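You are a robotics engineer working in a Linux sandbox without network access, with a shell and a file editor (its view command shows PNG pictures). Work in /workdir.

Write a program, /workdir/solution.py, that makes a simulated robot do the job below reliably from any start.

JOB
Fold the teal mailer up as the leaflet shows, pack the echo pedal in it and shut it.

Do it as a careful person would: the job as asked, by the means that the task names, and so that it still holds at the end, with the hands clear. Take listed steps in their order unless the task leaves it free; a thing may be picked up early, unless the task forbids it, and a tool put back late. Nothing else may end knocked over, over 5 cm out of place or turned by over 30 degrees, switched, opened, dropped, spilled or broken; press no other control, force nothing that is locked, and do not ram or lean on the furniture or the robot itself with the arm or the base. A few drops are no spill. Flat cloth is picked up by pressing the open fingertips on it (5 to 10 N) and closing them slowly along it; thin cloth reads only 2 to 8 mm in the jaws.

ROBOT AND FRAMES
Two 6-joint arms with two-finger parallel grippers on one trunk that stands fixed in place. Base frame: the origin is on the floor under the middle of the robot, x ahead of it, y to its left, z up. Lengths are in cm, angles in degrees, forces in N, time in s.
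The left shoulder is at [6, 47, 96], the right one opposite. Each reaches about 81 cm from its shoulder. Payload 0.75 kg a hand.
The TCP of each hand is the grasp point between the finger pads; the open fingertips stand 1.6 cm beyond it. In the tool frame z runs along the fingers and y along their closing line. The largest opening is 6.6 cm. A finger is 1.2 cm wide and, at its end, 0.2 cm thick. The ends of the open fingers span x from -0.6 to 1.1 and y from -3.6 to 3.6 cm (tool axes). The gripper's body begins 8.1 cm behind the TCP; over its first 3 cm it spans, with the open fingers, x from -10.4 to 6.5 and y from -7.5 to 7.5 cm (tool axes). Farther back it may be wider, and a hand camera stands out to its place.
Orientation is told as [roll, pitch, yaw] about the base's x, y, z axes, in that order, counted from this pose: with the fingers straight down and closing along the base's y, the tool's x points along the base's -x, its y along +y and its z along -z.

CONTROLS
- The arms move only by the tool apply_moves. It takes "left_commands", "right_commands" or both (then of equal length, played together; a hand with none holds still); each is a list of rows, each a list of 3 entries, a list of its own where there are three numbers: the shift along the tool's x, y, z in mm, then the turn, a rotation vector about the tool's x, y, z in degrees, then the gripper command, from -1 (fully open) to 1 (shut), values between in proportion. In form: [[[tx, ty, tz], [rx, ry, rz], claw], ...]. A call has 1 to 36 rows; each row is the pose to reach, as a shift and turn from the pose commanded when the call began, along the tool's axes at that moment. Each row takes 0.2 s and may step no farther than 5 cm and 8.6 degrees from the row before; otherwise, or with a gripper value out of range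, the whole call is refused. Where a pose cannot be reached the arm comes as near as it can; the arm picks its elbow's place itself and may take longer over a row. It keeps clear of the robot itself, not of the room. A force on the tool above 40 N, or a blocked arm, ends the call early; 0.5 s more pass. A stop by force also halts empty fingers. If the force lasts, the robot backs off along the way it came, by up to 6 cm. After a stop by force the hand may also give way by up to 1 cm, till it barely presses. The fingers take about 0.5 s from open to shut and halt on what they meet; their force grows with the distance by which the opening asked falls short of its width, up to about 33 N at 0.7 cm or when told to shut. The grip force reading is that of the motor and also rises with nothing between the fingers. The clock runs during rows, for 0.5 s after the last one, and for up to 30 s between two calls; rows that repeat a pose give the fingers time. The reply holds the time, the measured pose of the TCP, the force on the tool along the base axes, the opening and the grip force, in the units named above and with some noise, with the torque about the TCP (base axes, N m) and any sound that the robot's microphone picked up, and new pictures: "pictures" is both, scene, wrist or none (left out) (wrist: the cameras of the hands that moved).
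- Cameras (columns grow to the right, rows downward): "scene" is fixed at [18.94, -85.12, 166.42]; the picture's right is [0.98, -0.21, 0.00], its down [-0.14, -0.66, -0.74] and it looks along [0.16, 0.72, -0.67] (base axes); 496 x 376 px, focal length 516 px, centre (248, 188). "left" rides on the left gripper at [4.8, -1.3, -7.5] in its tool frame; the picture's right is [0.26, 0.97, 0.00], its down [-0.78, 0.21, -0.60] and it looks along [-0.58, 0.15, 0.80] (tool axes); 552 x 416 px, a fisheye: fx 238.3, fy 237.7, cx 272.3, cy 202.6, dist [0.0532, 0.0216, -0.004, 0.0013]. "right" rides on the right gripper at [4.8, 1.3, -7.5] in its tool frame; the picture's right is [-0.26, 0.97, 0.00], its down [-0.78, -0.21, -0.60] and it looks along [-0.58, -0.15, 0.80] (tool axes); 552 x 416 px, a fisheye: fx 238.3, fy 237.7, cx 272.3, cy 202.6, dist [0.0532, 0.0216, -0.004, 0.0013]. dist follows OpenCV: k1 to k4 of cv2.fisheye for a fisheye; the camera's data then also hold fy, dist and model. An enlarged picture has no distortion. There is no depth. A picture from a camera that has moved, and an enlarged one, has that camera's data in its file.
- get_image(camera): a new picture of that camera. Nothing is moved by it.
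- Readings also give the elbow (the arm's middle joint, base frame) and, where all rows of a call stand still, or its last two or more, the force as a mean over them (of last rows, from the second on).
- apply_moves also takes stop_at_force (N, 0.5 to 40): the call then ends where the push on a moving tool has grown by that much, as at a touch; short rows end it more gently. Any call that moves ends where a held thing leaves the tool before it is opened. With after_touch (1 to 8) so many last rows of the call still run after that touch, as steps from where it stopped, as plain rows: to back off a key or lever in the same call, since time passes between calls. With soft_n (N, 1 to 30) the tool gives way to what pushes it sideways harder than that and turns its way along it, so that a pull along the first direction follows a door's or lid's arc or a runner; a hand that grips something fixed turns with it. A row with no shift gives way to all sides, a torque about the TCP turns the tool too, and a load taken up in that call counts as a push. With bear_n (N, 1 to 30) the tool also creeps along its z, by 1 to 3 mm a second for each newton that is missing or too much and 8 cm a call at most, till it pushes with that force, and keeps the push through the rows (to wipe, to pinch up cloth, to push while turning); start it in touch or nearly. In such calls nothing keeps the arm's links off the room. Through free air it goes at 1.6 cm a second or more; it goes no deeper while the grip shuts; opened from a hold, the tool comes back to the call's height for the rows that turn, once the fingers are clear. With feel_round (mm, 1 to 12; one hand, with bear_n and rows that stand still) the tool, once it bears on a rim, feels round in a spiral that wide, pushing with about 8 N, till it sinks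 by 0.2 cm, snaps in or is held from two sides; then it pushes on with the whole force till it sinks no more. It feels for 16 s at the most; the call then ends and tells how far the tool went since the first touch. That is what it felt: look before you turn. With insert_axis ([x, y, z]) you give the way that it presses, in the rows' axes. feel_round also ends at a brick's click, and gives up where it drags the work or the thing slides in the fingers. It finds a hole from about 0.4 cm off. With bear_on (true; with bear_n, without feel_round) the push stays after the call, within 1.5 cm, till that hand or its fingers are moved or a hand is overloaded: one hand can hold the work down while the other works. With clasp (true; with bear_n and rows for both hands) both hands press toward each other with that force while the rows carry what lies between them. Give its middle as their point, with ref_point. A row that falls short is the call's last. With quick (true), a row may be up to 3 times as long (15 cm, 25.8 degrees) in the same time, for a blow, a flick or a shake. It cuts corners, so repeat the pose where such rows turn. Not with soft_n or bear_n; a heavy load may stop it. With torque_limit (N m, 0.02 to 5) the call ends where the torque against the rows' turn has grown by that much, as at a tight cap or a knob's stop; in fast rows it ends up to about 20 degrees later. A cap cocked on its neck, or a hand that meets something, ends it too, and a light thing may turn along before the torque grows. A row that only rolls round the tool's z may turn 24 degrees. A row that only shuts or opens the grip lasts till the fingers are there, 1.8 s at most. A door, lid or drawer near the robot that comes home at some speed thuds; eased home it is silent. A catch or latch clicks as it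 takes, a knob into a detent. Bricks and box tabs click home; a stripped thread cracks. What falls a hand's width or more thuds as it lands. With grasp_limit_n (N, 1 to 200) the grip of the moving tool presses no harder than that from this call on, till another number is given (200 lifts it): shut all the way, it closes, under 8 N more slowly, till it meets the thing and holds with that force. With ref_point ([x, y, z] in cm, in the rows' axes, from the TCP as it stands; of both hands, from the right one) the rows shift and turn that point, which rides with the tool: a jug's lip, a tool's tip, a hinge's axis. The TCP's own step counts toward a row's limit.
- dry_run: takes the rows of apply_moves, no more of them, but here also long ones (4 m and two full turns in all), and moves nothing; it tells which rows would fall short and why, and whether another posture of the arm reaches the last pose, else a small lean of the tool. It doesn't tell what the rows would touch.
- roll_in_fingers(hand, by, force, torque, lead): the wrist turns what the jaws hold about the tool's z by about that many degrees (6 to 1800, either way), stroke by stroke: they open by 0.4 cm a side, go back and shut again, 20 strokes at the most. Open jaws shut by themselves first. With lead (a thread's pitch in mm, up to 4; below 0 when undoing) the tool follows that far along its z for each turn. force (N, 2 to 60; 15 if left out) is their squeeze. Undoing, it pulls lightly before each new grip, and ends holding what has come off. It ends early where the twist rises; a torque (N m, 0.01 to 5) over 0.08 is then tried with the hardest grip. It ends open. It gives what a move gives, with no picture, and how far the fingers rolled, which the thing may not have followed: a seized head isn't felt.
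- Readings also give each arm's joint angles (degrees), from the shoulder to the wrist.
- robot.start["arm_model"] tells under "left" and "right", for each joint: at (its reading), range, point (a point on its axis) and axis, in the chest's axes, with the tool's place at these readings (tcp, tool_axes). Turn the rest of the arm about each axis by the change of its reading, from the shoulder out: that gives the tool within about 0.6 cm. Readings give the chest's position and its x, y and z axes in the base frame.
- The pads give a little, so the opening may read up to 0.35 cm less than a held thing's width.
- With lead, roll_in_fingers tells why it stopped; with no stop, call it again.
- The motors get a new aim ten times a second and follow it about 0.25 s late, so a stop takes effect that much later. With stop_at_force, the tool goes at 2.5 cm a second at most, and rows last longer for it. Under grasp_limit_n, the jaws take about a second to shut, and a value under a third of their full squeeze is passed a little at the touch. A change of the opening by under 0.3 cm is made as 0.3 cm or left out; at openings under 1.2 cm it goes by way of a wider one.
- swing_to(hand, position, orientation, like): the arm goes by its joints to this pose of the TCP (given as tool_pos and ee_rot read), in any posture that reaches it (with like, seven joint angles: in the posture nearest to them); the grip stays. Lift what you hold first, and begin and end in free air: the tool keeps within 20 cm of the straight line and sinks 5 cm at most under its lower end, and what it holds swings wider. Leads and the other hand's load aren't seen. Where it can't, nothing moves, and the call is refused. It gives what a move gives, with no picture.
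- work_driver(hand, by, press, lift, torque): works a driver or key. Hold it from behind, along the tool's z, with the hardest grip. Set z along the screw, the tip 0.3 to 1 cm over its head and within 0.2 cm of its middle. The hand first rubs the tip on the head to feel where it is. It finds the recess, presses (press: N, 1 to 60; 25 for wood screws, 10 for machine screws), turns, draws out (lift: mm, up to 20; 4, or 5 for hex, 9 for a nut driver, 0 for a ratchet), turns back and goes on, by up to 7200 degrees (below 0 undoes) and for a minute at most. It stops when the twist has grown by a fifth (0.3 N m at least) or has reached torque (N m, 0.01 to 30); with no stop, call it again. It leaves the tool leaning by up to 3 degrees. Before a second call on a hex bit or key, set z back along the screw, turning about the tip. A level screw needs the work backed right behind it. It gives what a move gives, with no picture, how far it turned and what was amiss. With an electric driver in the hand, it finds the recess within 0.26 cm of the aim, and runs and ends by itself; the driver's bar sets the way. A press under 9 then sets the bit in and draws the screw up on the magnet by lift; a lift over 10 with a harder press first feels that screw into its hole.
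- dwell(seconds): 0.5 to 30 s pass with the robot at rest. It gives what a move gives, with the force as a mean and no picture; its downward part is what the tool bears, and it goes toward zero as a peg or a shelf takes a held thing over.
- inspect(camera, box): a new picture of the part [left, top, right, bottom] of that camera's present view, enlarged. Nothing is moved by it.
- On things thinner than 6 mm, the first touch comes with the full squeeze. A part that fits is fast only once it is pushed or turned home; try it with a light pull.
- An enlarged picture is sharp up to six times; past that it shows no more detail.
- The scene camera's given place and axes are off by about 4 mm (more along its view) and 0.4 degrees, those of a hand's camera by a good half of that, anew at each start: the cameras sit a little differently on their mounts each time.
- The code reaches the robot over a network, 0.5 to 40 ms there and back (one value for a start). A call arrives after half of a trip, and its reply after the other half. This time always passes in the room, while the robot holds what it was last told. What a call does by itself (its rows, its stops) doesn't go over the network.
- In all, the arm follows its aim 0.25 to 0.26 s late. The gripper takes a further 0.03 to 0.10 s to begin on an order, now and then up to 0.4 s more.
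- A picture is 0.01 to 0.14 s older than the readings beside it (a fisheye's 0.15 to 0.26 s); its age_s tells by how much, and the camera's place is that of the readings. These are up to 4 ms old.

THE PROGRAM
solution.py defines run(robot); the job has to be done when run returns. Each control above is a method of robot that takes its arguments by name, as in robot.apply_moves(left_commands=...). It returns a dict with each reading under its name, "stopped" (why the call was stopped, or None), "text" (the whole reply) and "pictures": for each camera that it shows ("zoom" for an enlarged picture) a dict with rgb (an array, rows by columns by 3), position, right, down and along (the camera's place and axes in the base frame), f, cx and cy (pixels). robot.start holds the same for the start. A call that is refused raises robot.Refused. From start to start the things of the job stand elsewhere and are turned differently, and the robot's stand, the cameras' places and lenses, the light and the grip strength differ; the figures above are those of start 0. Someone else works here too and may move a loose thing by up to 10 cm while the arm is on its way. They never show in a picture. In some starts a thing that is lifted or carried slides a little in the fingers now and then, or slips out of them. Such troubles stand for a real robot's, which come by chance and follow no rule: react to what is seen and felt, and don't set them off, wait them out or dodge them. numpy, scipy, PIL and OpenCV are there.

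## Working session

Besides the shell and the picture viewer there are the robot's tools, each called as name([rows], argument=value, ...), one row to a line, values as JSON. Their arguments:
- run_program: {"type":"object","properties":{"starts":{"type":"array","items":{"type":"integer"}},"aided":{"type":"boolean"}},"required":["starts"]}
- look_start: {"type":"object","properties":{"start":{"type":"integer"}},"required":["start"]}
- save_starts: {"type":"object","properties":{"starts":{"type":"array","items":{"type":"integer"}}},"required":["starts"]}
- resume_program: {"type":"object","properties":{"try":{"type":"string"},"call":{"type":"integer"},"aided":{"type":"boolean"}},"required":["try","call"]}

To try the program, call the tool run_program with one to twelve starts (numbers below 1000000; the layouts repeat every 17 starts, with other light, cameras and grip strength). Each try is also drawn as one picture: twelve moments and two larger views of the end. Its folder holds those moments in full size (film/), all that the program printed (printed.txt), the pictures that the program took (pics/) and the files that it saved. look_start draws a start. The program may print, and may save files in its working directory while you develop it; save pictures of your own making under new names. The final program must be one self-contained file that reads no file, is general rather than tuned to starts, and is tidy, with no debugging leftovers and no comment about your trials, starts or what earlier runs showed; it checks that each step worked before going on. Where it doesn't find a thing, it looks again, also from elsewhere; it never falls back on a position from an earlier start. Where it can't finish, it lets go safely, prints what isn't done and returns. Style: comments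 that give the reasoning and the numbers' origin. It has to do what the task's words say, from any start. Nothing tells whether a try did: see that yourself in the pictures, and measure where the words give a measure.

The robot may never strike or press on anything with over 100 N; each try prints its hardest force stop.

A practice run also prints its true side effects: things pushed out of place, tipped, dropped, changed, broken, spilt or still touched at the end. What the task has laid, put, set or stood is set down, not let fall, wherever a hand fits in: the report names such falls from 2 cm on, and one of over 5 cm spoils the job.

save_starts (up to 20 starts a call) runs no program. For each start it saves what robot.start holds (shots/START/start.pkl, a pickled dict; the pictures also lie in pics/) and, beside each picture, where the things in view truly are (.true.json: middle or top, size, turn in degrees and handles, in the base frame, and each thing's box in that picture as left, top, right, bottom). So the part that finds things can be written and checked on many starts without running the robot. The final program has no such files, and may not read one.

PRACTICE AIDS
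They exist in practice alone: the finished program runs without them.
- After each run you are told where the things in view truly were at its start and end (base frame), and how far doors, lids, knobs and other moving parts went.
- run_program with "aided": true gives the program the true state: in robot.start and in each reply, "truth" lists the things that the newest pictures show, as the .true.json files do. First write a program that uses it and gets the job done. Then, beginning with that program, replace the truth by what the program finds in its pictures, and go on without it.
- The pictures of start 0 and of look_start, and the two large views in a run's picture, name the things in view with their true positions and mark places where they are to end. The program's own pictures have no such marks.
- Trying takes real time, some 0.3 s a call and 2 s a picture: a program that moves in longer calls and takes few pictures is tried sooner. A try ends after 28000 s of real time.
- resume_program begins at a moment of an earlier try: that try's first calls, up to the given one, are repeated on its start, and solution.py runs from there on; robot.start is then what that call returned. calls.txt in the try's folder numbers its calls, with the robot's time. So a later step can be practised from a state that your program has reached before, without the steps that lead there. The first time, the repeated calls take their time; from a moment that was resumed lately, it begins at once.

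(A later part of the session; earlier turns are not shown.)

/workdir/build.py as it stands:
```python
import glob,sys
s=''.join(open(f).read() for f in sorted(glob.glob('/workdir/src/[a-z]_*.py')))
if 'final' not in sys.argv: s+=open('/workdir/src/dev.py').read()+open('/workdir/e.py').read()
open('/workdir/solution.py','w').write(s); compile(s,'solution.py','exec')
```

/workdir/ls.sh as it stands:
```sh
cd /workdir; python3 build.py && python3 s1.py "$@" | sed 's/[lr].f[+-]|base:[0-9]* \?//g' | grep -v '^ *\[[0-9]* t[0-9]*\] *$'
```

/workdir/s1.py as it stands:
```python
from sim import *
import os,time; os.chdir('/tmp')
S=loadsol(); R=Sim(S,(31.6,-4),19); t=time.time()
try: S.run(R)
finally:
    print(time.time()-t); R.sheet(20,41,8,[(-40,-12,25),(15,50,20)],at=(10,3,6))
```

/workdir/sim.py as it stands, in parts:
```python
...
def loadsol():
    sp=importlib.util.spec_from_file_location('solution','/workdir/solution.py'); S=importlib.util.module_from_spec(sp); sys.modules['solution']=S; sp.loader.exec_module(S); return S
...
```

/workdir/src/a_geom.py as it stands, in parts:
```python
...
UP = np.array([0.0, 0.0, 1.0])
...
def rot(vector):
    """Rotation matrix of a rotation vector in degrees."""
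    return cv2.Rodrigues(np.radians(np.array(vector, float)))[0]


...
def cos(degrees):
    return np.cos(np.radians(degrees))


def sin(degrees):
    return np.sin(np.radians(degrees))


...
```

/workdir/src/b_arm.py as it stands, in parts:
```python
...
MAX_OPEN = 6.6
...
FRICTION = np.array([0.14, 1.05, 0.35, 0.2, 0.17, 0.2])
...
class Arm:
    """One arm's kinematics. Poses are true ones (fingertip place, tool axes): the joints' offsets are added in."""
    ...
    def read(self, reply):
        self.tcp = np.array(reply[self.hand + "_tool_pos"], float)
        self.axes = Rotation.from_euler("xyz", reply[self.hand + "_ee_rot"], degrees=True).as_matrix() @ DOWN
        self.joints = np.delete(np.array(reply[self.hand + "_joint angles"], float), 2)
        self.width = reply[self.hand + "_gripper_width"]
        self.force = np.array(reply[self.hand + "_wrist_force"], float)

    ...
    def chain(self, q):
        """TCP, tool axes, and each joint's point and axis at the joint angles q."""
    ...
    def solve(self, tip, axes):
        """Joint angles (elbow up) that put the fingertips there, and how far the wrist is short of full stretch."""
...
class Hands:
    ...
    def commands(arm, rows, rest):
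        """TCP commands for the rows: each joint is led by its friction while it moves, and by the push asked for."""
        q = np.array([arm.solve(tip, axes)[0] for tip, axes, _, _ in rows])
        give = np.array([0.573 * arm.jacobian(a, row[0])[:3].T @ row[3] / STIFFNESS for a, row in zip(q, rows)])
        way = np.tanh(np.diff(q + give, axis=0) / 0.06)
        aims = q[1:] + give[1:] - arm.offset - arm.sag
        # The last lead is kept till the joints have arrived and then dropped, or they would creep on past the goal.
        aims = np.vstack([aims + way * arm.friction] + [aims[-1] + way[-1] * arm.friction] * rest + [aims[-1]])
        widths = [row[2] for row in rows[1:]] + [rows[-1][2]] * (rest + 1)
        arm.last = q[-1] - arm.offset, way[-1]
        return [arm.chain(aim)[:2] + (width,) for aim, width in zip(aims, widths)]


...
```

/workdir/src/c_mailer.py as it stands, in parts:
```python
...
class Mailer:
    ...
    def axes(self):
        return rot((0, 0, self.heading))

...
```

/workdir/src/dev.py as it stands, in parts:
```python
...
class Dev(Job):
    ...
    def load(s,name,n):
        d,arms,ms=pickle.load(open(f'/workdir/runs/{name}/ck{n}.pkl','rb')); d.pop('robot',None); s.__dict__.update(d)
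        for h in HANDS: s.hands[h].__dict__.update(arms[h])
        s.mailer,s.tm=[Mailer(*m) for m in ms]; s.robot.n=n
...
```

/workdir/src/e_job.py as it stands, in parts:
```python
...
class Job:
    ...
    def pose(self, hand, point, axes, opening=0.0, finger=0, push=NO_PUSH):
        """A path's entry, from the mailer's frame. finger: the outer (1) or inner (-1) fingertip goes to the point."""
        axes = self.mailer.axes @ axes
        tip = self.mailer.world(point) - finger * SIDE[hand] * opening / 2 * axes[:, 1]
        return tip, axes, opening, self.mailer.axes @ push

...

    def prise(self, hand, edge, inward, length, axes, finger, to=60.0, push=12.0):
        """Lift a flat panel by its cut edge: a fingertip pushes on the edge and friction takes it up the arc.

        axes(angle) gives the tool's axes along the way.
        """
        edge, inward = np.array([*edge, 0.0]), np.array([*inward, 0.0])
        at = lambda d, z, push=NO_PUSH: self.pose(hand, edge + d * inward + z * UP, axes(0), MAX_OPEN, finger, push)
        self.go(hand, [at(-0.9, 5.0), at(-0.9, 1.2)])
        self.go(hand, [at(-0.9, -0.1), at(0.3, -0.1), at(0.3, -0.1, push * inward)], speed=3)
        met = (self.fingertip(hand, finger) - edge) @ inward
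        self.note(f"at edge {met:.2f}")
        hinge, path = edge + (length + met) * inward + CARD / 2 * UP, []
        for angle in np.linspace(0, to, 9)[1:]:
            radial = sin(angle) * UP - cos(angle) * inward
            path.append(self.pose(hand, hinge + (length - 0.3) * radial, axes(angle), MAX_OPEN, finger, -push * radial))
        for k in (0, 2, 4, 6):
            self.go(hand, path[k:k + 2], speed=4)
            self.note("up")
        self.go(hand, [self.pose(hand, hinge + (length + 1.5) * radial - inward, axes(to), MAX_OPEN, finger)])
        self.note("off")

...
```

resume_program(try="014_start10", call=15, aided=true)

```text
start 10: the program ran to its end; ended at 74 s after 36 calls; force stops 0; side effects: none; picture: runs/016_start10/film.png
truly, at the start (base frame, cm): teal mailer middle [31.6, -4.0, 74.1], turned -71.0 degrees; echo pedal middle [60.5, -25.0, 76.1], turned 32.0 degrees; teal mailer inside top [32.0, -3.9, 74.3], turned -71.0 degrees; teal mailer left back ear middle [35.7, 10.2, 74.1], turned to 0.0 degrees (shut 90.0, open 0.0); teal mailer left outer wall middle [27.5, 7.9, 74.1], turned to -0.0 degrees (shut 90.0, open 0.0); teal mailer left wall top middle [26.5, 10.8, 74.1], turned to 0.0 degrees (shut 90.0, open 0.0); teal mailer left inner wall middle [25.5, 13.7, 74.1], turned to 0.0 degrees (shut 90.0, open 0.0); teal mailer left lid wing middle [44.4, 11.8, 74.1], turned to 0.0 degrees (shut 90.0, open 0.0); teal mailer back wall middle [39.8, -1.2, 74.1], turned to -0.0 degrees (shut 90.0, open 0.0); teal mailer lid middle [47.8, 1.6, 74.1], turned to -0.0 degrees (shut 90.0, open 0.0); teal mailer left front ear middle [19.6, 4.7, 74.1], turned to -0.0 degrees (shut 90.0, open 0.0); teal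 mailer right inner wall middle [37.7, -21.7, 74.1], turned to 0.0 degrees (shut 90.0, open 0.0); teal mailer right wall top middle [36.7, -18.8, 74.1], turned to 0.0 degrees (shut 90.0, open 0.0); teal mailer front wall middle [23.4, -6.8, 74.1], turned to 0.0 degrees (shut 90.0, open 0.0); teal mailer right outer wall middle [35.7, -15.9, 74.1], turned to -0.0 degrees (shut 90.0, open 0.0); teal mailer right front ear middle [27.5, -18.2, 74.1], turned to -0.0 degrees (shut 90.0, open 0.0)
truly, at the end (base frame, cm): teal mailer middle [32.2, 0.1, 74.2], turned -89.0 degrees; echo pedal middle [60.5, -25.0, 76.1], turned 32.0 degrees; teal mailer inside top [32.6, 0.1, 74.3], turned -89.0 degrees; teal mailer right outer wall middle [32.4, -12.5, 74.2], turned to 0.0 degrees (shut 90.0, open 0.0); teal mailer right front ear middle [23.9, -12.2, 74.2], turned to 0.0 degrees (shut 90.0, open 0.0); teal mailer right wall top middle [32.5, -15.6, 74.2], turned to -0.0 degrees (shut 90.0, open 0.0); teal mailer right inner wall middle [32.6, -18.7, 74.2], turned to -0.0 degrees (shut 90.0, open 0.0); teal mailer front wall middle [23.6, -0.1, 74.2], turned to 0.1 degrees (shut 90.0, open 0.0); teal mailer right back ear middle [41.0, -11.9, 74.2], turned to 0.0 degrees (shut 90.0, open 0.0); teal mailer left inner wall middle [31.8, 18.8, 74.2], turned to -0.0 degrees (shut 90.0, open 0.0); teal mailer left wall top middle [31.8, 15.7, 74.2], turned to -0.0 degrees (shut 90.0, open 0.0); teal mailer left outer wall middle [31.9, 12.7, 74.2], turned to 0.0 degrees (shut 90.0, open 0.0); teal mailer left back ear middle [40.4, 12.3, 74.2], turned to 0.1 degrees (shut 90.0, open 0.0); teal mailer back wall middle [40.8, 0.2, 74.2], turned to 0.0 degrees (shut 90.0, open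 0.0); teal mailer left front ear middle [23.4, 12.0, 74.2], turned to 0.1 degrees (shut 90.0, open 0.0); teal mailer left lid wing middle [49.2, 11.1, 74.2], turned to 2.6 degrees (shut 90.0, open 0.0)
truly, parts that move: teal mailer left back ear turns from 90 (shut) to 0 (open) degrees: 0 at the start, 0 to 0.1 on the way, 0.1 at the end; teal mailer left outer wall turns from 90 (shut) to 0 (open) degrees: -0 at the start, -0 to 0.1 on the way, 0 at the end; teal mailer left wall top turns from 90 (shut) to 0 (open) degrees: 0 at the start, 0 to 0 on the way, -0 at the end; teal mailer left inner wall turns from 90 (shut) to 0 (open) degrees: 0 at the start, 0 to 0 on the way, -0 at the end; teal mailer left lid wing turns from 90 (shut) to 0 (open) degrees: 0 at the start, 0 to 16.3 on the way, 2.6 at the end; teal mailer back wall turns from 90 (shut) to 0 (open) degrees: -0 at the start, -0 to -0 on the way, 0 at the end; teal mailer lid turns from 90 (shut) to 0 (open) degrees: -0 at the start, -0 to -0 on the way, 0 at the end; teal mailer left front ear turns from 90 (shut) to 0 (open) degrees: -0 at the start, -0 to 0.1 on the way, 0.1 at the end
20 at edge 0.29 [31.67 0.39 h2.2] l.wg2 l[0.12 0.01 0.36]F[ 3 11 2] r[ 0.19 -0.32 0.04]F[-6 -7 18]
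22 up [31.63 0.21 h2.6] l.wg2 l[-0.01 0.4 -1.29]F[ 5 10 -2] r[ 0.16 -0.38 0.04]F[-6 -6 18]
24 up [31.64 0.11 h2.7] l.wg11 l[-0.05 0.81 -1.69]F[ 7 10 -1] r[ 0.15 -0.4  0.03]F[-5 -6 19]
26 up [31.64 0.10 h2.7] l.wg13 l[-0.02 1.59 -2.54]F[ 9 10 -2] r[ 0.16 -0.42 0.03]F[-5 -6 19]
28 up [31.82 -0.15 h2.7] l.wg16 l[ 0.24 2.31 -2.94]F[ 0 17 2] r[ 0.34 -0.66 0.02]F[-5 -9 21]
30 off [31.83 -0.15 h2.7] l.wg3 l[-0.14 0.07 -0.5 ]F[ 4 -2 -3] r[ 0.33 -0.66 0.03]F[-3 -6 19]
35 under [32.16 0.00 h1.3] l.wg1 l[ 0.09 0.12 -0.06]F[-1 1 1] r[ 0.01 -0.06 0.3 ]F[-2 -4 13]
37 lid [32.16 0.00 h1.3] l.wg3 l[-0.  -0.  -0.44]F[ 5 -3 -4] r[ 0.01 -0.05 0.31]F[-2 -4 12]
39 lid [32.16 0.00 h1.3] l.wg3 l[ 0.  0.08 -0.37]F[ 3 -1 -2] r[ 0.01 -0.05 0.31]F[-2 -4 12]
41 lid [32.16 0.02 h1.3] l.wg3 l[ 0.13 -0.02 -0.19]F[ 2 -2 -2] r[ 0.02 -0.04 0.31]F[-2 -3 13]
43 lid [32.16 0.03 h1.3] l.wg3? l[ 0.07 0.03 -0. ]F[ 2 -1 -2] r[ 0.02 -0.04 0.31]F[-2 -3 12]
45 lid back [32.16 0.03 h1.3] l.wg3 l[-0.12 0.15 -0.2 ]F[-2 0 0] r[ 0.02 -0.04 0.31]F[-2 -3 13]
47 lid back [32.17 0.03 h1.2] l.wg3 l[-0.09 0.12 -0.14]F[0 1 0] r[ 0.02 -0.04 0.31]F[-2 -3 13]
50 done [32.19 0.06 h1.2] l.wg3 l[0.06 0.03 0.03]F[ 2 -1 -1] r[ 0.02 -0.01 -0.05]F[ 0 2 -2]
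51 sync [32.19 0.06 h1.2] l.wg3
saved at call 51
```

```bash
cd /workdir && python3 - <<'EOF'
s=open('src/b_arm.py').read()
s=s.replace("way = np.tanh(np.diff(q + give, axis=0) / 0.06)","way = np.tanh(np.diff(q + 0.15 * give, axis=0) / 0.05)")
open('src/b_arm.py','w').write(s)
s=open('src/e_job.py').read()
s=s.replace('''            path.append(self.pose(hand, hinge + (length - 0.3) * radial, axes(angle), MAX_OPEN, finger, -push * radial))
''','''            force = np.interp(angle, (0, 45), (push, 0.6 * push)) * (cos(0.6 * angle) * inward - sin(0.6 * angle) * UP)
            path.append(self.pose(hand, hinge + (length - 0.3) * radial, axes(angle), MAX_OPEN, finger, force))
''').replace('push=12.0','push=10.0')
open('src/e_job.py','w').write(s)
EOF
sh ls.sh | tail -34
```

```text
7 sync [31.61 1.11 h0.4] 
   [9 t17] r.f-|lid:18 r LIMIT slack2 q[40. 70. 40. 30. 60. 30.]
   [10 t19] r.f-|lid:17
   [11 t22] r.f-|lid:19 l.f+|table:5 l.f+|left_wing:11
11 at edge 0.07 [31.62 1.06 h0.4] l.wg1 l[0.13 0.2 0.28]F[ 0 11 0] r[ 0.01 -0.1  0.01]F[-1 -2 19]
   [12 t23] r.f-|lid:19 l.f+|left_wing:11
12 up [31.62 0.99 h0.4] l.wg15 l[ 0.12 0.23 -0.09]F[ 0 10 2] r[ 0.03 -0.12 0.01]F[ 0 -2 19]
   [13 t25] r.f-|lid:19 l.f+|left_wing:10
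13 up [31.62 0.95 h0.3] l.wg31 l[ 0.12 0.21 -0.02]F[0 7 3] r[ 0.04 -0.13 0.01]F[ 0 -1 18]
   [14 t26] r.f-|lid:18 l.f+|left_wing:9
14 up [31.63 0.93 h0.3] l.wg48 l[0.15 0.09 0.16]F[0 6 5] r[ 0.04 -0.13 0.01]F[ 0 -1 17]
   [15 t28] r.f-|lid:17 l.f+|left_wing:11
15 up [31.63 0.91 h0.3] l.wg66 l[ 0.14 -0.08 0.33]F[0 3 5] r[ 0.05 -0.13 0.01]F[ 0 -1 17]
   [16 t29] r.f-|lid:17 l.f+|left_wing:6
16 off [31.63 0.91 h0.3] l.wg42 l[ 0.02 -0.07 -0.11]F[0 0 0] r[ 0.05 -0.13 0.01]F[ 0 0 17]
   [17 t31] r.f-|lid:17
20 under [31.63 0.92 h0.3] l.wg42 l[-0.02 0.05 0.01]F[0 0 0] r[ 0.04 -0.05 0.13]F[ 0 0 11]
   [21 t40] l.f+|left_wing:4
21 lid [32.03 0.65 h-2.3] back16 lid8 l.wg83 l[ 0.62 0.6 -0.21]F[2 3 0] r[ 0.14 -0.1  0.13]F[ 0 -1 11]
   [22 t42] l.f+|left_wing:3
22 lid [32.14 0.53 h-3.2] back51 lid8 l.wg83 l[ 0.5  0.43 -0.19]F[2 3 0] r[ 0.13 -0.1  0.13]F[ 0 -1 11]
   [23 t45] l.f+|left_wing:4 r.dummy|right_wing:0
23 lid [32.29 0.37 h-4.5] back86 lid5 l.O-1 l.wg81 r.wg-7 l[ 0.64 0.46 -0.2 ]F[ 2 4 -1] r[ 0.14 -0.09 0.16]F[ 0 -1 13]
   [24 t47] l.f+|left_wing:5 r.dummy|right_wing:2
24 lid [31.97 0.45 h-2.7] back100 lid3 l.wg102 r.wg-16 l[ 0.83 0.5 -0.12]F[ 2 5 -1] r[ 0.03 -0.02 0.16]F[-1 -2 9]
   [25 t48] l.f+|left_wing:5 r.dummy|right_wing:5
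25 lid back [31.98 0.41 h-2.8] back90 lid5 l.wg103 r.wg9 l[ 0.31 0.37 -0.25]F[1 4 0] r[ 0.08 -0.06 0.15]F[ 0 -2 7]
   [26 t50] l.f+|left_wing:4 r.dummy|right_wing:2
26 lid back [32.32 0.19 h-4.9] back80 lid7 l.wg92 r.wg25 l[-0.06 0.11 -0.11]F[0 2 0] r[ 0.19 -0.12 0.14]F[ 0 -2 8]
   [27 t52] l.f+|left_wing:2 r.dummy|right_wing:3
   [28 t54] r.dummy|right_wing:3
28 done [30.90 1.27 h-8.6] back77 l.wg81 r.wg1 l[ 0.04 -0.07 -0.06]F[0 0 0] r[ 0.01 0.06 -0.08]F[0 0 0]
28 sync [30.90 1.27 h-8.6] back77 l.wg81 r.wg1
21.883152961730957
```

resume_program(try="014_start10", call=15, aided=true)

```text
start 10: the program ran to its end; ended at 74 s after 36 calls; force stops 0; side effects: none; picture: runs/017_start10/film.png
truly, at the start (base frame, cm): teal mailer middle [31.6, -4.0, 74.1], turned -71.0 degrees; echo pedal middle [60.5, -25.0, 76.1], turned 32.0 degrees; teal mailer inside top [32.0, -3.9, 74.3], turned -71.0 degrees; teal mailer left back ear middle [35.7, 10.2, 74.1], turned to 0.0 degrees (shut 90.0, open 0.0); teal mailer left outer wall middle [27.5, 7.9, 74.1], turned to -0.0 degrees (shut 90.0, open 0.0); teal mailer left wall top middle [26.5, 10.8, 74.1], turned to 0.0 degrees (shut 90.0, open 0.0); teal mailer left inner wall middle [25.5, 13.7, 74.1], turned to 0.0 degrees (shut 90.0, open 0.0); teal mailer left lid wing middle [44.4, 11.8, 74.1], turned to 0.0 degrees (shut 90.0, open 0.0); teal mailer back wall middle [39.8, -1.2, 74.1], turned to -0.0 degrees (shut 90.0, open 0.0); teal mailer lid middle [47.8, 1.6, 74.1], turned to -0.0 degrees (shut 90.0, open 0.0); teal mailer left front ear middle [19.6, 4.7, 74.1], turned to -0.0 degrees (shut 90.0, open 0.0); teal mailer right inner wall middle [37.7, -21.7, 74.1], turned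 to 0.0 degrees (shut 90.0, open 0.0); teal mailer right wall top middle [36.7, -18.8, 74.1], turned to 0.0 degrees (shut 90.0, open 0.0); teal mailer front wall middle [23.4, -6.8, 74.1], turned to 0.0 degrees (shut 90.0, open 0.0); teal mailer right outer wall middle [35.7, -15.9, 74.1], turned to -0.0 degrees (shut 90.0, open 0.0); teal mailer right front ear middle [27.5, -18.2, 74.1], turned to -0.0 degrees (shut 90.0, open 0.0)
truly, at the end (base frame, cm): teal mailer middle [32.2, 0.3, 74.2], turned -92.0 degrees; echo pedal middle [60.5, -25.0, 76.1], turned 32.0 degrees; teal mailer inside top [32.6, 0.3, 74.3], turned -92.0 degrees; teal mailer right outer wall middle [31.8, -12.3, 74.2], turned to 0.0 degrees (shut 90.0, open 0.0); teal mailer right wall top middle [31.7, -15.4, 74.2], turned to -0.0 degrees (shut 90.0, open 0.0); teal mailer right front ear middle [23.3, -11.5, 74.2], turned to 0.0 degrees (shut 90.0, open 0.0); teal mailer right inner wall middle [31.6, -18.4, 74.2], turned to -0.0 degrees (shut 90.0, open 0.0); teal mailer right back ear middle [40.3, -12.1, 74.2], turned to 0.1 degrees (shut 90.0, open 0.0); teal mailer front wall middle [23.6, 0.6, 74.2], turned to 0.1 degrees (shut 90.0, open 0.0); teal mailer left inner wall middle [32.9, 19.0, 74.2], turned to -0.0 degrees (shut 90.0, open 0.0); teal mailer left wall top middle [32.8, 16.0, 74.2], turned to -0.0 degrees (shut 90.0, open 0.0); teal mailer left outer wall middle [32.7, 12.9, 74.2], turned to 0.0 degrees (shut 90.0, open 0.0); teal mailer back wall middle [40.9, 0.0, 74.2], turned to -0.0 degrees (shut 90.0, open 0.0); teal mailer left back ear middle [41.2, 12.1, 74.2], turned to 0.2 degrees (shut 90.0, open 0.0); teal mailer left front ear middle [24.1, 12.7, 74.2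], turned to 0.2 degrees (shut 90.0, open 0.0); teal mailer right lid wing middle [49.1, -11.0, 74.2], turned to 0.1 degrees (shut 90.0, open 0.0)
truly, parts that move: teal mailer left back ear turns from 90 (shut) to 0 (open) degrees: 0 at the start, 0 to 0.2 on the way, 0.2 at the end; teal mailer left outer wall turns from 90 (shut) to 0 (open) degrees: -0 at the start, -0 to 0.1 on the way, 0 at the end; teal mailer left wall top turns from 90 (shut) to 0 (open) degrees: 0 at the start, 0 to 0 on the way, -0 at the end; teal mailer left inner wall turns from 90 (shut) to 0 (open) degrees: 0 at the start, 0 to 0 on the way, -0 at the end; teal mailer left lid wing turns from 90 (shut) to 0 (open) degrees: 0 at the start, 0 to 14.8 on the way, 4.4 at the end; teal mailer back wall turns from 90 (shut) to 0 (open) degrees: -0 at the start, -0 to -0 on the way, -0 at the end; teal mailer lid turns from 90 (shut) to 0 (open) degrees: -0 at the start, -0 to -0 on the way, -0 at the end; teal mailer left front ear turns from 90 (shut) to 0 (open) degrees: -0 at the start, -0 to 0.2 on the way, 0.2 at the end
20 at edge 0.26 [31.57 0.39 h2.2] l.wg1 l[0.02 0.04 0.32]F[-5 15 1] r[ 0.23 -0.2  0.05]F[10 5 18]
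22 up [31.57 0.39 h2.2] l.wg4 l[ 0.01 0.47 -1.08]F[ 9 6 -2] r[ 0.22 -0.21 0.05]F[ 9 5 17]
24 up [31.57 0.38 h2.2] l.wg15 l[ 0.04 0.84 -1.37]F[5 8 0] r[ 0.22 -0.22 0.05]F[ 7 4 18]
26 up [31.59 0.30 h2.3] l.wg4 l[-0.67 -0.32 -1.04]F[ 3 0 -2] r[ 0.24 -0.27 0.06]F[ 5 1 18]
28 up [31.59 0.31 h2.3] l.wg4 l[-0.68 -0.27 -1.04]F[-3 1 -2] r[ 0.24 -0.28 0.05]F[ 6 2 18]
30 off [31.59 0.31 h2.3] l.wg4 l[-0.23 0.17 -0.56]F[-2 2 -2] r[ 0.24 -0.28 0.06]F[ 4 2 17]
35 under [32.12 0.29 h-1.4] l.wg4 l[-0.08 0.19 -0.27]F[-3 2 0] r[ 0.08 -0.09 0.28]F[-3 -4 13]
37 lid [32.22 0.27 h-1.9] l.wg4 l[-0.03 -0.02 -0.52]F[ 3 -2 -3] r[ 0.11 -0.08 0.28]F[-2 -5 13]
39 lid [32.22 0.27 h-1.9] l.wg4 l[ 0.01 0.09 -0.38]F[ 2 -1 -2] r[ 0.11 -0.07 0.28]F[-3 -5 13]
41 lid [32.22 0.28 h-1.9] l.wg4 l[ 0.21 -0.04 -0.08]F[ 3 -3 -2] r[ 0.11 -0.06 0.28]F[-3 -5 14]
43 lid [32.22 0.28 h-1.9] l.wg4? l[0.04 0.01 0.01]F[ 1 -1 -2] r[ 0.11 -0.06 0.28]F[-2 -4 13]
45 lid back [32.22 0.30 h-1.9] l.wg4? l[-0.04 0.12 -0.2 ]F[-1 0 -1] r[ 0.12 -0.06 0.28]F[-3 -4 14]
47 lid back [32.22 0.30 h-1.9] l.wg4 l[-0.04 0.09 -0.12]F[ 0 1 -1] r[ 0.12 -0.05 0.28]F[-2 -5 13]
50 done [32.23 0.30 h-2.0] l.wg4? l[0.07 0.05 0.04]F[ 1 0 -2] r[ 0.06 -0.01 -0.12]F[ 1 1 -2]
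51 sync [32.23 0.30 h-2.0] l.wg4?
saved at call 51
```

```bash
cd /workdir && cat > t3.py <<'EOF'
import sys,pickle,numpy as np
from sim import loadsol
S=loadsol(); np.set_printoptions(precision=2,suppress=True,linewidth=200)
def trace(run,ck,h):
    log=pickle.load(open(f'runs/{run}/log.pkl','rb')); st=pickle.load(open('shots/10/start.pkl','rb')); arm=S.Arm(h,st)
    d,arms,ms=pickle.load(open(ck,'rb')); p,A=arms[h]['command']; out=[]
    for i,(n,a,rep) in enumerate(log):
        if h+'_commands' in a:
            qs=[]
            for r in a[h+'_commands']:
                P,B=p+A@np.array(r[0])/10,A@S.rot(r[1]); qs.append(arm.solve(P+B@S.TIP,B)[0])
            p,A=P,B; arm.read(rep); out.append((i,np.array(qs),arm.joints.copy(),arm.force.copy(),arm.tcp.copy()))
    return out
if __name__=='__main__':
    for i,qs,q,F,p in trace('017_start10','runs/014_start10/ck15.pkl','left'):
        print(i+15,len(qs),'q',q.round(1),'lead-q',qs[-2]-q,'end-q',qs[-1]-q,F.round())
EOF
python3 t3.py
```

```text
18 8 q [33.7 49.3 68.7 14.3 56.  34.6] lead-q [ 0.   -0.21  0.02  0.1  -0.42 -0.31] end-q [ 0.   -1.26 -0.33 -0.1  -0.25 -0.11] [-6.  4.  0.]
19 9 q [34.7 51.6 66.1 14.  55.5 35.5] lead-q [ 1.86 -1.54 -1.14  1.43 -0.44  0.19] end-q [ 1.72 -1.06 -0.98  1.24 -0.34  0.17] [-6. 15.  1.]
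21 6 q [32.2 48.9 71.7 23.4 50.4 26.5] lead-q [ 1.42 -3.48  0.37  2.08 -0.53 -0.08] end-q [ 1.56 -2.43  0.02  1.88 -0.36  0.12] [ 9.  7. -2.]
23 6 q [29.6 46.1 77.3 35.4 46.7 15.3] lead-q [ 1.37 -3.35  0.08  1.99 -0.31 -0.02] end-q [ 1.51 -2.3  -0.27  1.79 -0.14  0.18] [ 5.  8. -0.]
25 4 q [28.7 44.5 81.1 50.1 45.   3.2] lead-q [ 0.04 -3.04  0.14  0.51 -0.06 -0.18] end-q [ 0.18 -1.99 -0.21  0.31  0.11  0.02] [ 3. -0. -2.]
27 4 q [27.  44.5 83.5 63.5 45.8 -8.8] lead-q [ 0.02 -0.81  0.46  0.77  0.02 -0.74] end-q [ 0.16 -1.86  0.11  0.57 -0.15 -0.54] [-3.  0. -2.]
29 3 q [24.7 40.6 86.4 62.7 47.4 -9.4] lead-q [-0.18 -2.69 -0.01  0.15 -0.02 -0.21] end-q [-0.04 -1.64 -0.36  0.35 -0.19 -0.02] [-2.  1. -2.]
34 13 q [ 25.6  45.1  97.6  91.5  47.4 -39.3] lead-q [ 0.22 -0.23 -0.74  0.35 -0.05 -0.17] end-q [ 0.08 -1.28 -0.39  0.15  0.12 -0.37] [-3.  2.  0.]
36 6 q [ 26.8  44.6  98.8 101.8  54.2 -46.2] lead-q [-0.24 -2.87  0.52  0.58  0.42 -0.44] end-q [-0.1  -1.82  0.17  0.38  0.25 -0.24] [ 3. -2. -3.]
38 8 q [ 29.4  35.7 109.5 106.4  53.7 -66.6] lead-q [ 0.21 -2.65  0.22  0.25 -0.09  0.  ] end-q [ 0.07 -1.6  -0.13  0.05  0.08  0.2 ] [ 2. -1. -2.]
40 10 q [  34.6   29.7  122.   116.3   53.2 -112.3] lead-q [ 0.09 -2.42  0.51  0.27  0.49 -0.22] end-q [-0.05 -1.37  0.16  0.07  0.32 -0.02] [ 3. -3. -2.]
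42 7 q [  37.9   29.8  128.4  123.9   55.  -143.1] lead-q [ 0.1   0.03  0.32  0.4   0.55 -0.33] end-q [-0.04 -1.02 -0.03  0.2   0.38 -0.13] [ 1. -1. -2.]
44 5 q [  35.8   29.3  125.1  119.1   53.8 -124.6] lead-q [-0.04 -2.26 -0.56  0.12  0.05  0.23] end-q [ 0.1  -1.22 -0.21  0.32  0.22  0.03] [-1. -0. -1.]
46 6 q [ 33.2  30.3 119.4 113.   53.1 -99.8] lead-q [-0.13 -0.13 -0.57  0.29  0.03 -0.33] end-q [ 0.01 -1.18 -0.22  0.49  0.19 -0.53] [ 0.  1. -1.]
48 7 q [ 19.2  18.9 129.8  99.5  59.9 -97.3] lead-q [-0.08 -2.18  0.41  0.19  0.29  0.02] end-q [ 0.06 -1.13  0.06  0.39  0.12 -0.18] [ 2. -0. -2.]
```

```bash
cd /workdir && ls runs; cat > t4.py <<'EOF'
import sys,pickle,glob,numpy as np
from sim import loadsol
from scipy.spatial.transform import Rotation as Ro
S=loadsol(); np.set_printoptions(precision=2,suppress=True,linewidth=200)
st=pickle.load(open('shots/10/start.pkl','rb'))
def grav(arm,q):
    p,A,pts,ax=arm.chain(q); t=np.zeros(6)
    for m,c,last in ((.8,pts[2],1),(.7,pts[4],3),(.6,p-11*A[:,2],5)):
        t[:last+1]+=-m*9.81*.01*np.cross(ax,c-pts)[:last+1,2]
    return t
def trace(run,ck,h):
    log=pickle.load(open(f'{run}/log.pkl','rb')); arm=S.Arm(h,st); p=None; out=[]
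    if ck: p,A=pickle.load(open(ck,'rb'))[1][h]['command']
    for i,(n,a,rep) in enumerate(log):
        if n=='swing_to' and a['hand']==h: p,A=np.array(a['position']),Ro.from_euler('xyz',a['orientation'],degrees=True).as_matrix()@S.DOWN
        if rep.get('stopped'): p=None
        if h+'_commands' in a and p is not None:
            qs=[]
            for r in a[h+'_commands']:
                P,B=p+A@np.array(r[0])/10,A@S.rot(r[1]); qs.append(arm.solve(P+B@S.TIP,B)[0])
            p,A=P,B; arm.read(rep); out.append((i,np.array(qs),arm.joints.copy(),arm.force.copy(),arm.tcp.copy(),grav(arm,arm.joints)))
    return out
for run,ck in [(r,None) for r in sorted(glob.glob('runs/01[01]*'))]+[('runs/014_start10','runs/011_start10/ck9.pkl')]:
  for h in S.HANDS:
    T=[t for t in trace(run,ck,h) if len(t[1])>3 and t[4][2]>78.5]
    for j in (1,2):
        print(run[5:],h[0],j,' '.join(f"{'+' if t[1][-2,j]>t[1][-1,j] else '-'}({t[5][j]:.1f} {t[1][-2,j]-t[2][j]:.2f})" for t in sorted(T,key=lambda t:(t[1][-2,j]>t[1][-1,j],t[5][j])) if abs(t[1][-2,j]-t[1][-1,j])>.9*S.FRICTION[j]))
EOF
python3 t4.py
```

```text
002_start10
003_start2
004_start10
005_start10
006_start10
007_start10
008_start10
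009_start10
009_start12
009_start7
010_start10
010_start7
011_start10
012_start10
013_start10
014_start10
015_start10
016_start10
017_start10
010_start10 l 1 -(4.7 -2.56) -(4.9 -2.14) -(5.2 -2.68) -(5.7 -2.16) -(5.8 -2.22) +(4.9 -0.12) +(5.2 -0.19) +(5.5 -0.13) +(5.6 -0.11) +(5.7 0.37) +(5.9 0.06) +(6.0 0.05) +(6.0 -0.14) +(6.1 -0.33) +(6.2 -0.11) +(6.2 0.02) +(6.2 -0.19) +(6.3 -0.20) +(6.6 -0.14) +(7.7 -0.28)
010_start10 l 2 -(3.0 -0.69) -(3.1 -0.42) -(3.1 -0.75) -(3.1 -0.82) -(3.1 -0.54) -(3.2 -0.64) -(3.3 -1.04) -(3.5 -0.61) -(3.5 -0.72) -(3.7 -0.78) +(2.7 0.27) +(2.7 0.60) +(2.8 0.33) +(3.0 0.36) +(3.0 0.44) +(3.0 0.30) +(3.0 0.64) +(3.0 -0.03) +(3.2 0.40) +(3.3 0.48)
010_start10 r 1 -(4.8 -2.61) -(4.9 -2.29) -(5.2 -2.53) -(5.7 -2.16) -(5.8 -2.26) +(4.9 -0.12) +(5.2 -0.09) +(5.5 -0.17) +(5.6 -0.41) +(5.8 0.12) +(5.9 -0.18) +(6.0 0.01) +(6.0 -0.09) +(6.1 -0.43) +(6.1 0.14) +(6.2 -0.13) +(6.2 -0.23) +(6.3 -0.04) +(6.6 -0.34) +(7.7 -0.38)
010_start10 r 2 -(3.0 -0.59) -(3.1 -1.02) -(3.1 -0.85) -(3.1 -0.54) -(3.2 -0.62) -(3.2 -0.94) -(3.3 -0.74) -(3.5 -0.51) -(3.5 -0.62) -(3.7 -0.68) +(2.7 0.36) +(2.7 0.50) +(2.8 0.33) +(3.0 0.10) +(3.0 0.36) +(3.0 0.24) +(3.0 0.14) +(3.1 0.17) +(3.2 0.40) +(3.2 0.18)
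010_start7 l 1 -(4.8 -2.41) -(4.9 -2.08) -(5.2 -2.53) -(5.7 -1.96) -(5.8 -2.06) +(4.9 -0.12) +(5.2 -0.09) +(5.5 -0.17) +(5.6 -0.11) +(5.8 0.22) +(5.9 0.02) +(6.0 0.01) +(6.1 -0.29) +(6.1 -0.13) +(6.2 -0.06) +(6.2 -0.13) +(6.2 -0.13) +(6.4 -0.14) +(6.6 -0.24) +(7.7 -0.28)
010_start7 l 2 -(3.0 -0.63) -(3.1 -0.76) -(3.1 -0.69) -(3.1 -0.86) -(3.2 -0.64) -(3.2 -0.68) -(3.3 -0.78) -(3.5 -0.71) -(3.5 -0.62) -(3.7 -0.68) +(2.6 0.33) +(2.7 0.46) +(2.8 0.39) +(2.9 0.32) +(2.9 0.50) +(3.0 0.40) +(3.0 0.10) +(3.1 0.27) +(3.1 0.36) +(3.3 0.28)
010_start7 r 1 -(4.8 -2.61) -(5.0 -2.19) -(5.3 -2.63) -(5.7 -2.06) -(5.9 -2.16) +(4.9 -0.12) +(5.2 0.01) +(5.5 -0.01) +(5.6 -0.17) +(5.8 0.22) +(6.0 -0.18) +(6.1 0.01) +(6.1 0.01) +(6.1 -0.33) +(6.3 0.04) +(6.3 -0.13) +(6.3 -0.03) +(6.4 -0.04) +(6.6 -0.24) +(7.7 -0.28)
010_start7 r 2 -(3.0 -0.70) -(3.1 -0.62) -(3.1 -0.65) -(3.1 -0.63) -(3.2 -0.34) -(3.2 -0.74) -(3.3 -1.04) -(3.5 -0.51) -(3.5 -0.42) -(3.7 -0.68) +(2.7 0.36) +(2.7 0.50) +(2.8 0.32) +(3.0 0.26) +(3.0 0.34) +(3.0 0.30) +(3.0 0.53) +(3.1 0.27) +(3.2 0.30) +(3.3 0.08)
011_start10 l 1 -(4.6 -2.24) -(5.6 -2.14) -(5.9 -2.19) -(6.1 -2.18) -(6.8 -2.27) -(6.9 -2.56) -(7.4 -2.49) -(7.6 -2.59) -(7.8 -2.66) +(3.9 0.09) +(5.0 -0.05) +(5.2 -0.28) +(5.5 -0.01) +(5.8 -0.08) +(6.0 -0.20) +(6.1 -0.18) +(6.2 0.20) +(6.6 0.06) +(7.1 -0.12) +(7.7 -0.12) +(7.9 -0.59) +(8.0 -0.26) +(8.1 -0.01) +(8.2 -0.45) +(8.4 -0.09)
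011_start10 l 2 -(2.1 -0.57) -(2.3 -0.56) -(2.8 -0.52) -(3.0 -0.82) -(3.0 -0.67) -(3.1 -0.60) -(3.1 -0.57) -(3.2 -0.90) -(3.2 -0.71) -(3.2 -0.71) -(3.3 -0.89) -(3.3 -0.19) -(3.5 -0.65) -(3.6 -0.82) -(3.7 -0.88) +(2.0 0.24) +(2.3 0.24) +(2.4 0.26) +(2.8 0.30) +(3.0 0.03) +(3.0 0.21) +(3.1 -0.01) +(3.2 0.14) +(3.3 0.38) +(3.5 -0.24)
011_start10 r 1 -(5.6 -2.47) -(5.6 -2.14) -(5.8 -2.04) -(7.0 -2.49) -(7.7 -2.57) +(5.0 -0.05) +(5.2 -0.28) +(5.6 -0.51) +(6.1 -0.50) +(6.6 -0.34) +(7.7 -0.52) +(8.0 -0.22)
011_start10 r 2 -(2.9 -0.72) -(3.1 -0.71) -(3.2 -0.51) -(3.2 -0.97) -(3.4 -0.49) -(3.5 -0.45) -(3.6 -0.52) -(3.7 -0.58) +(1.7 0.39) +(3.0 0.11) +(3.1 0.19) +(3.3 0.48)
014_start10 l 1 -(5.3 -2.28) -(6.1 -2.05) -(6.3 -2.32) -(7.1 -2.55) -(7.4 -2.39) -(7.7 -2.87) -(8.2 -2.88) -(8.6 -2.81) +(5.9 0.13) +(6.4 -0.43) +(7.1 -0.02) +(7.8 -0.03) +(8.4 -0.70)
014_start10 l 2 -(2.0 -0.56) -(2.2 -0.67) -(2.6 -0.54) +(1.8 0.22) +(2.1 0.41) +(2.2 0.01) +(2.5 0.02) +(2.5 0.32) +(3.1 -0.18) +(3.2 0.42) +(3.2 0.04) +(3.2 0.18) +(3.3 0.05)
014_start10 r 1 -(5.5 -2.30) -(7.6 -2.48) -(9.8 -2.85) +(8.0 -0.22)
014_start10 r 2 -(3.4 -0.49) +(1.8 0.35) +(3.1 -0.10) +(3.8 -0.50)
```

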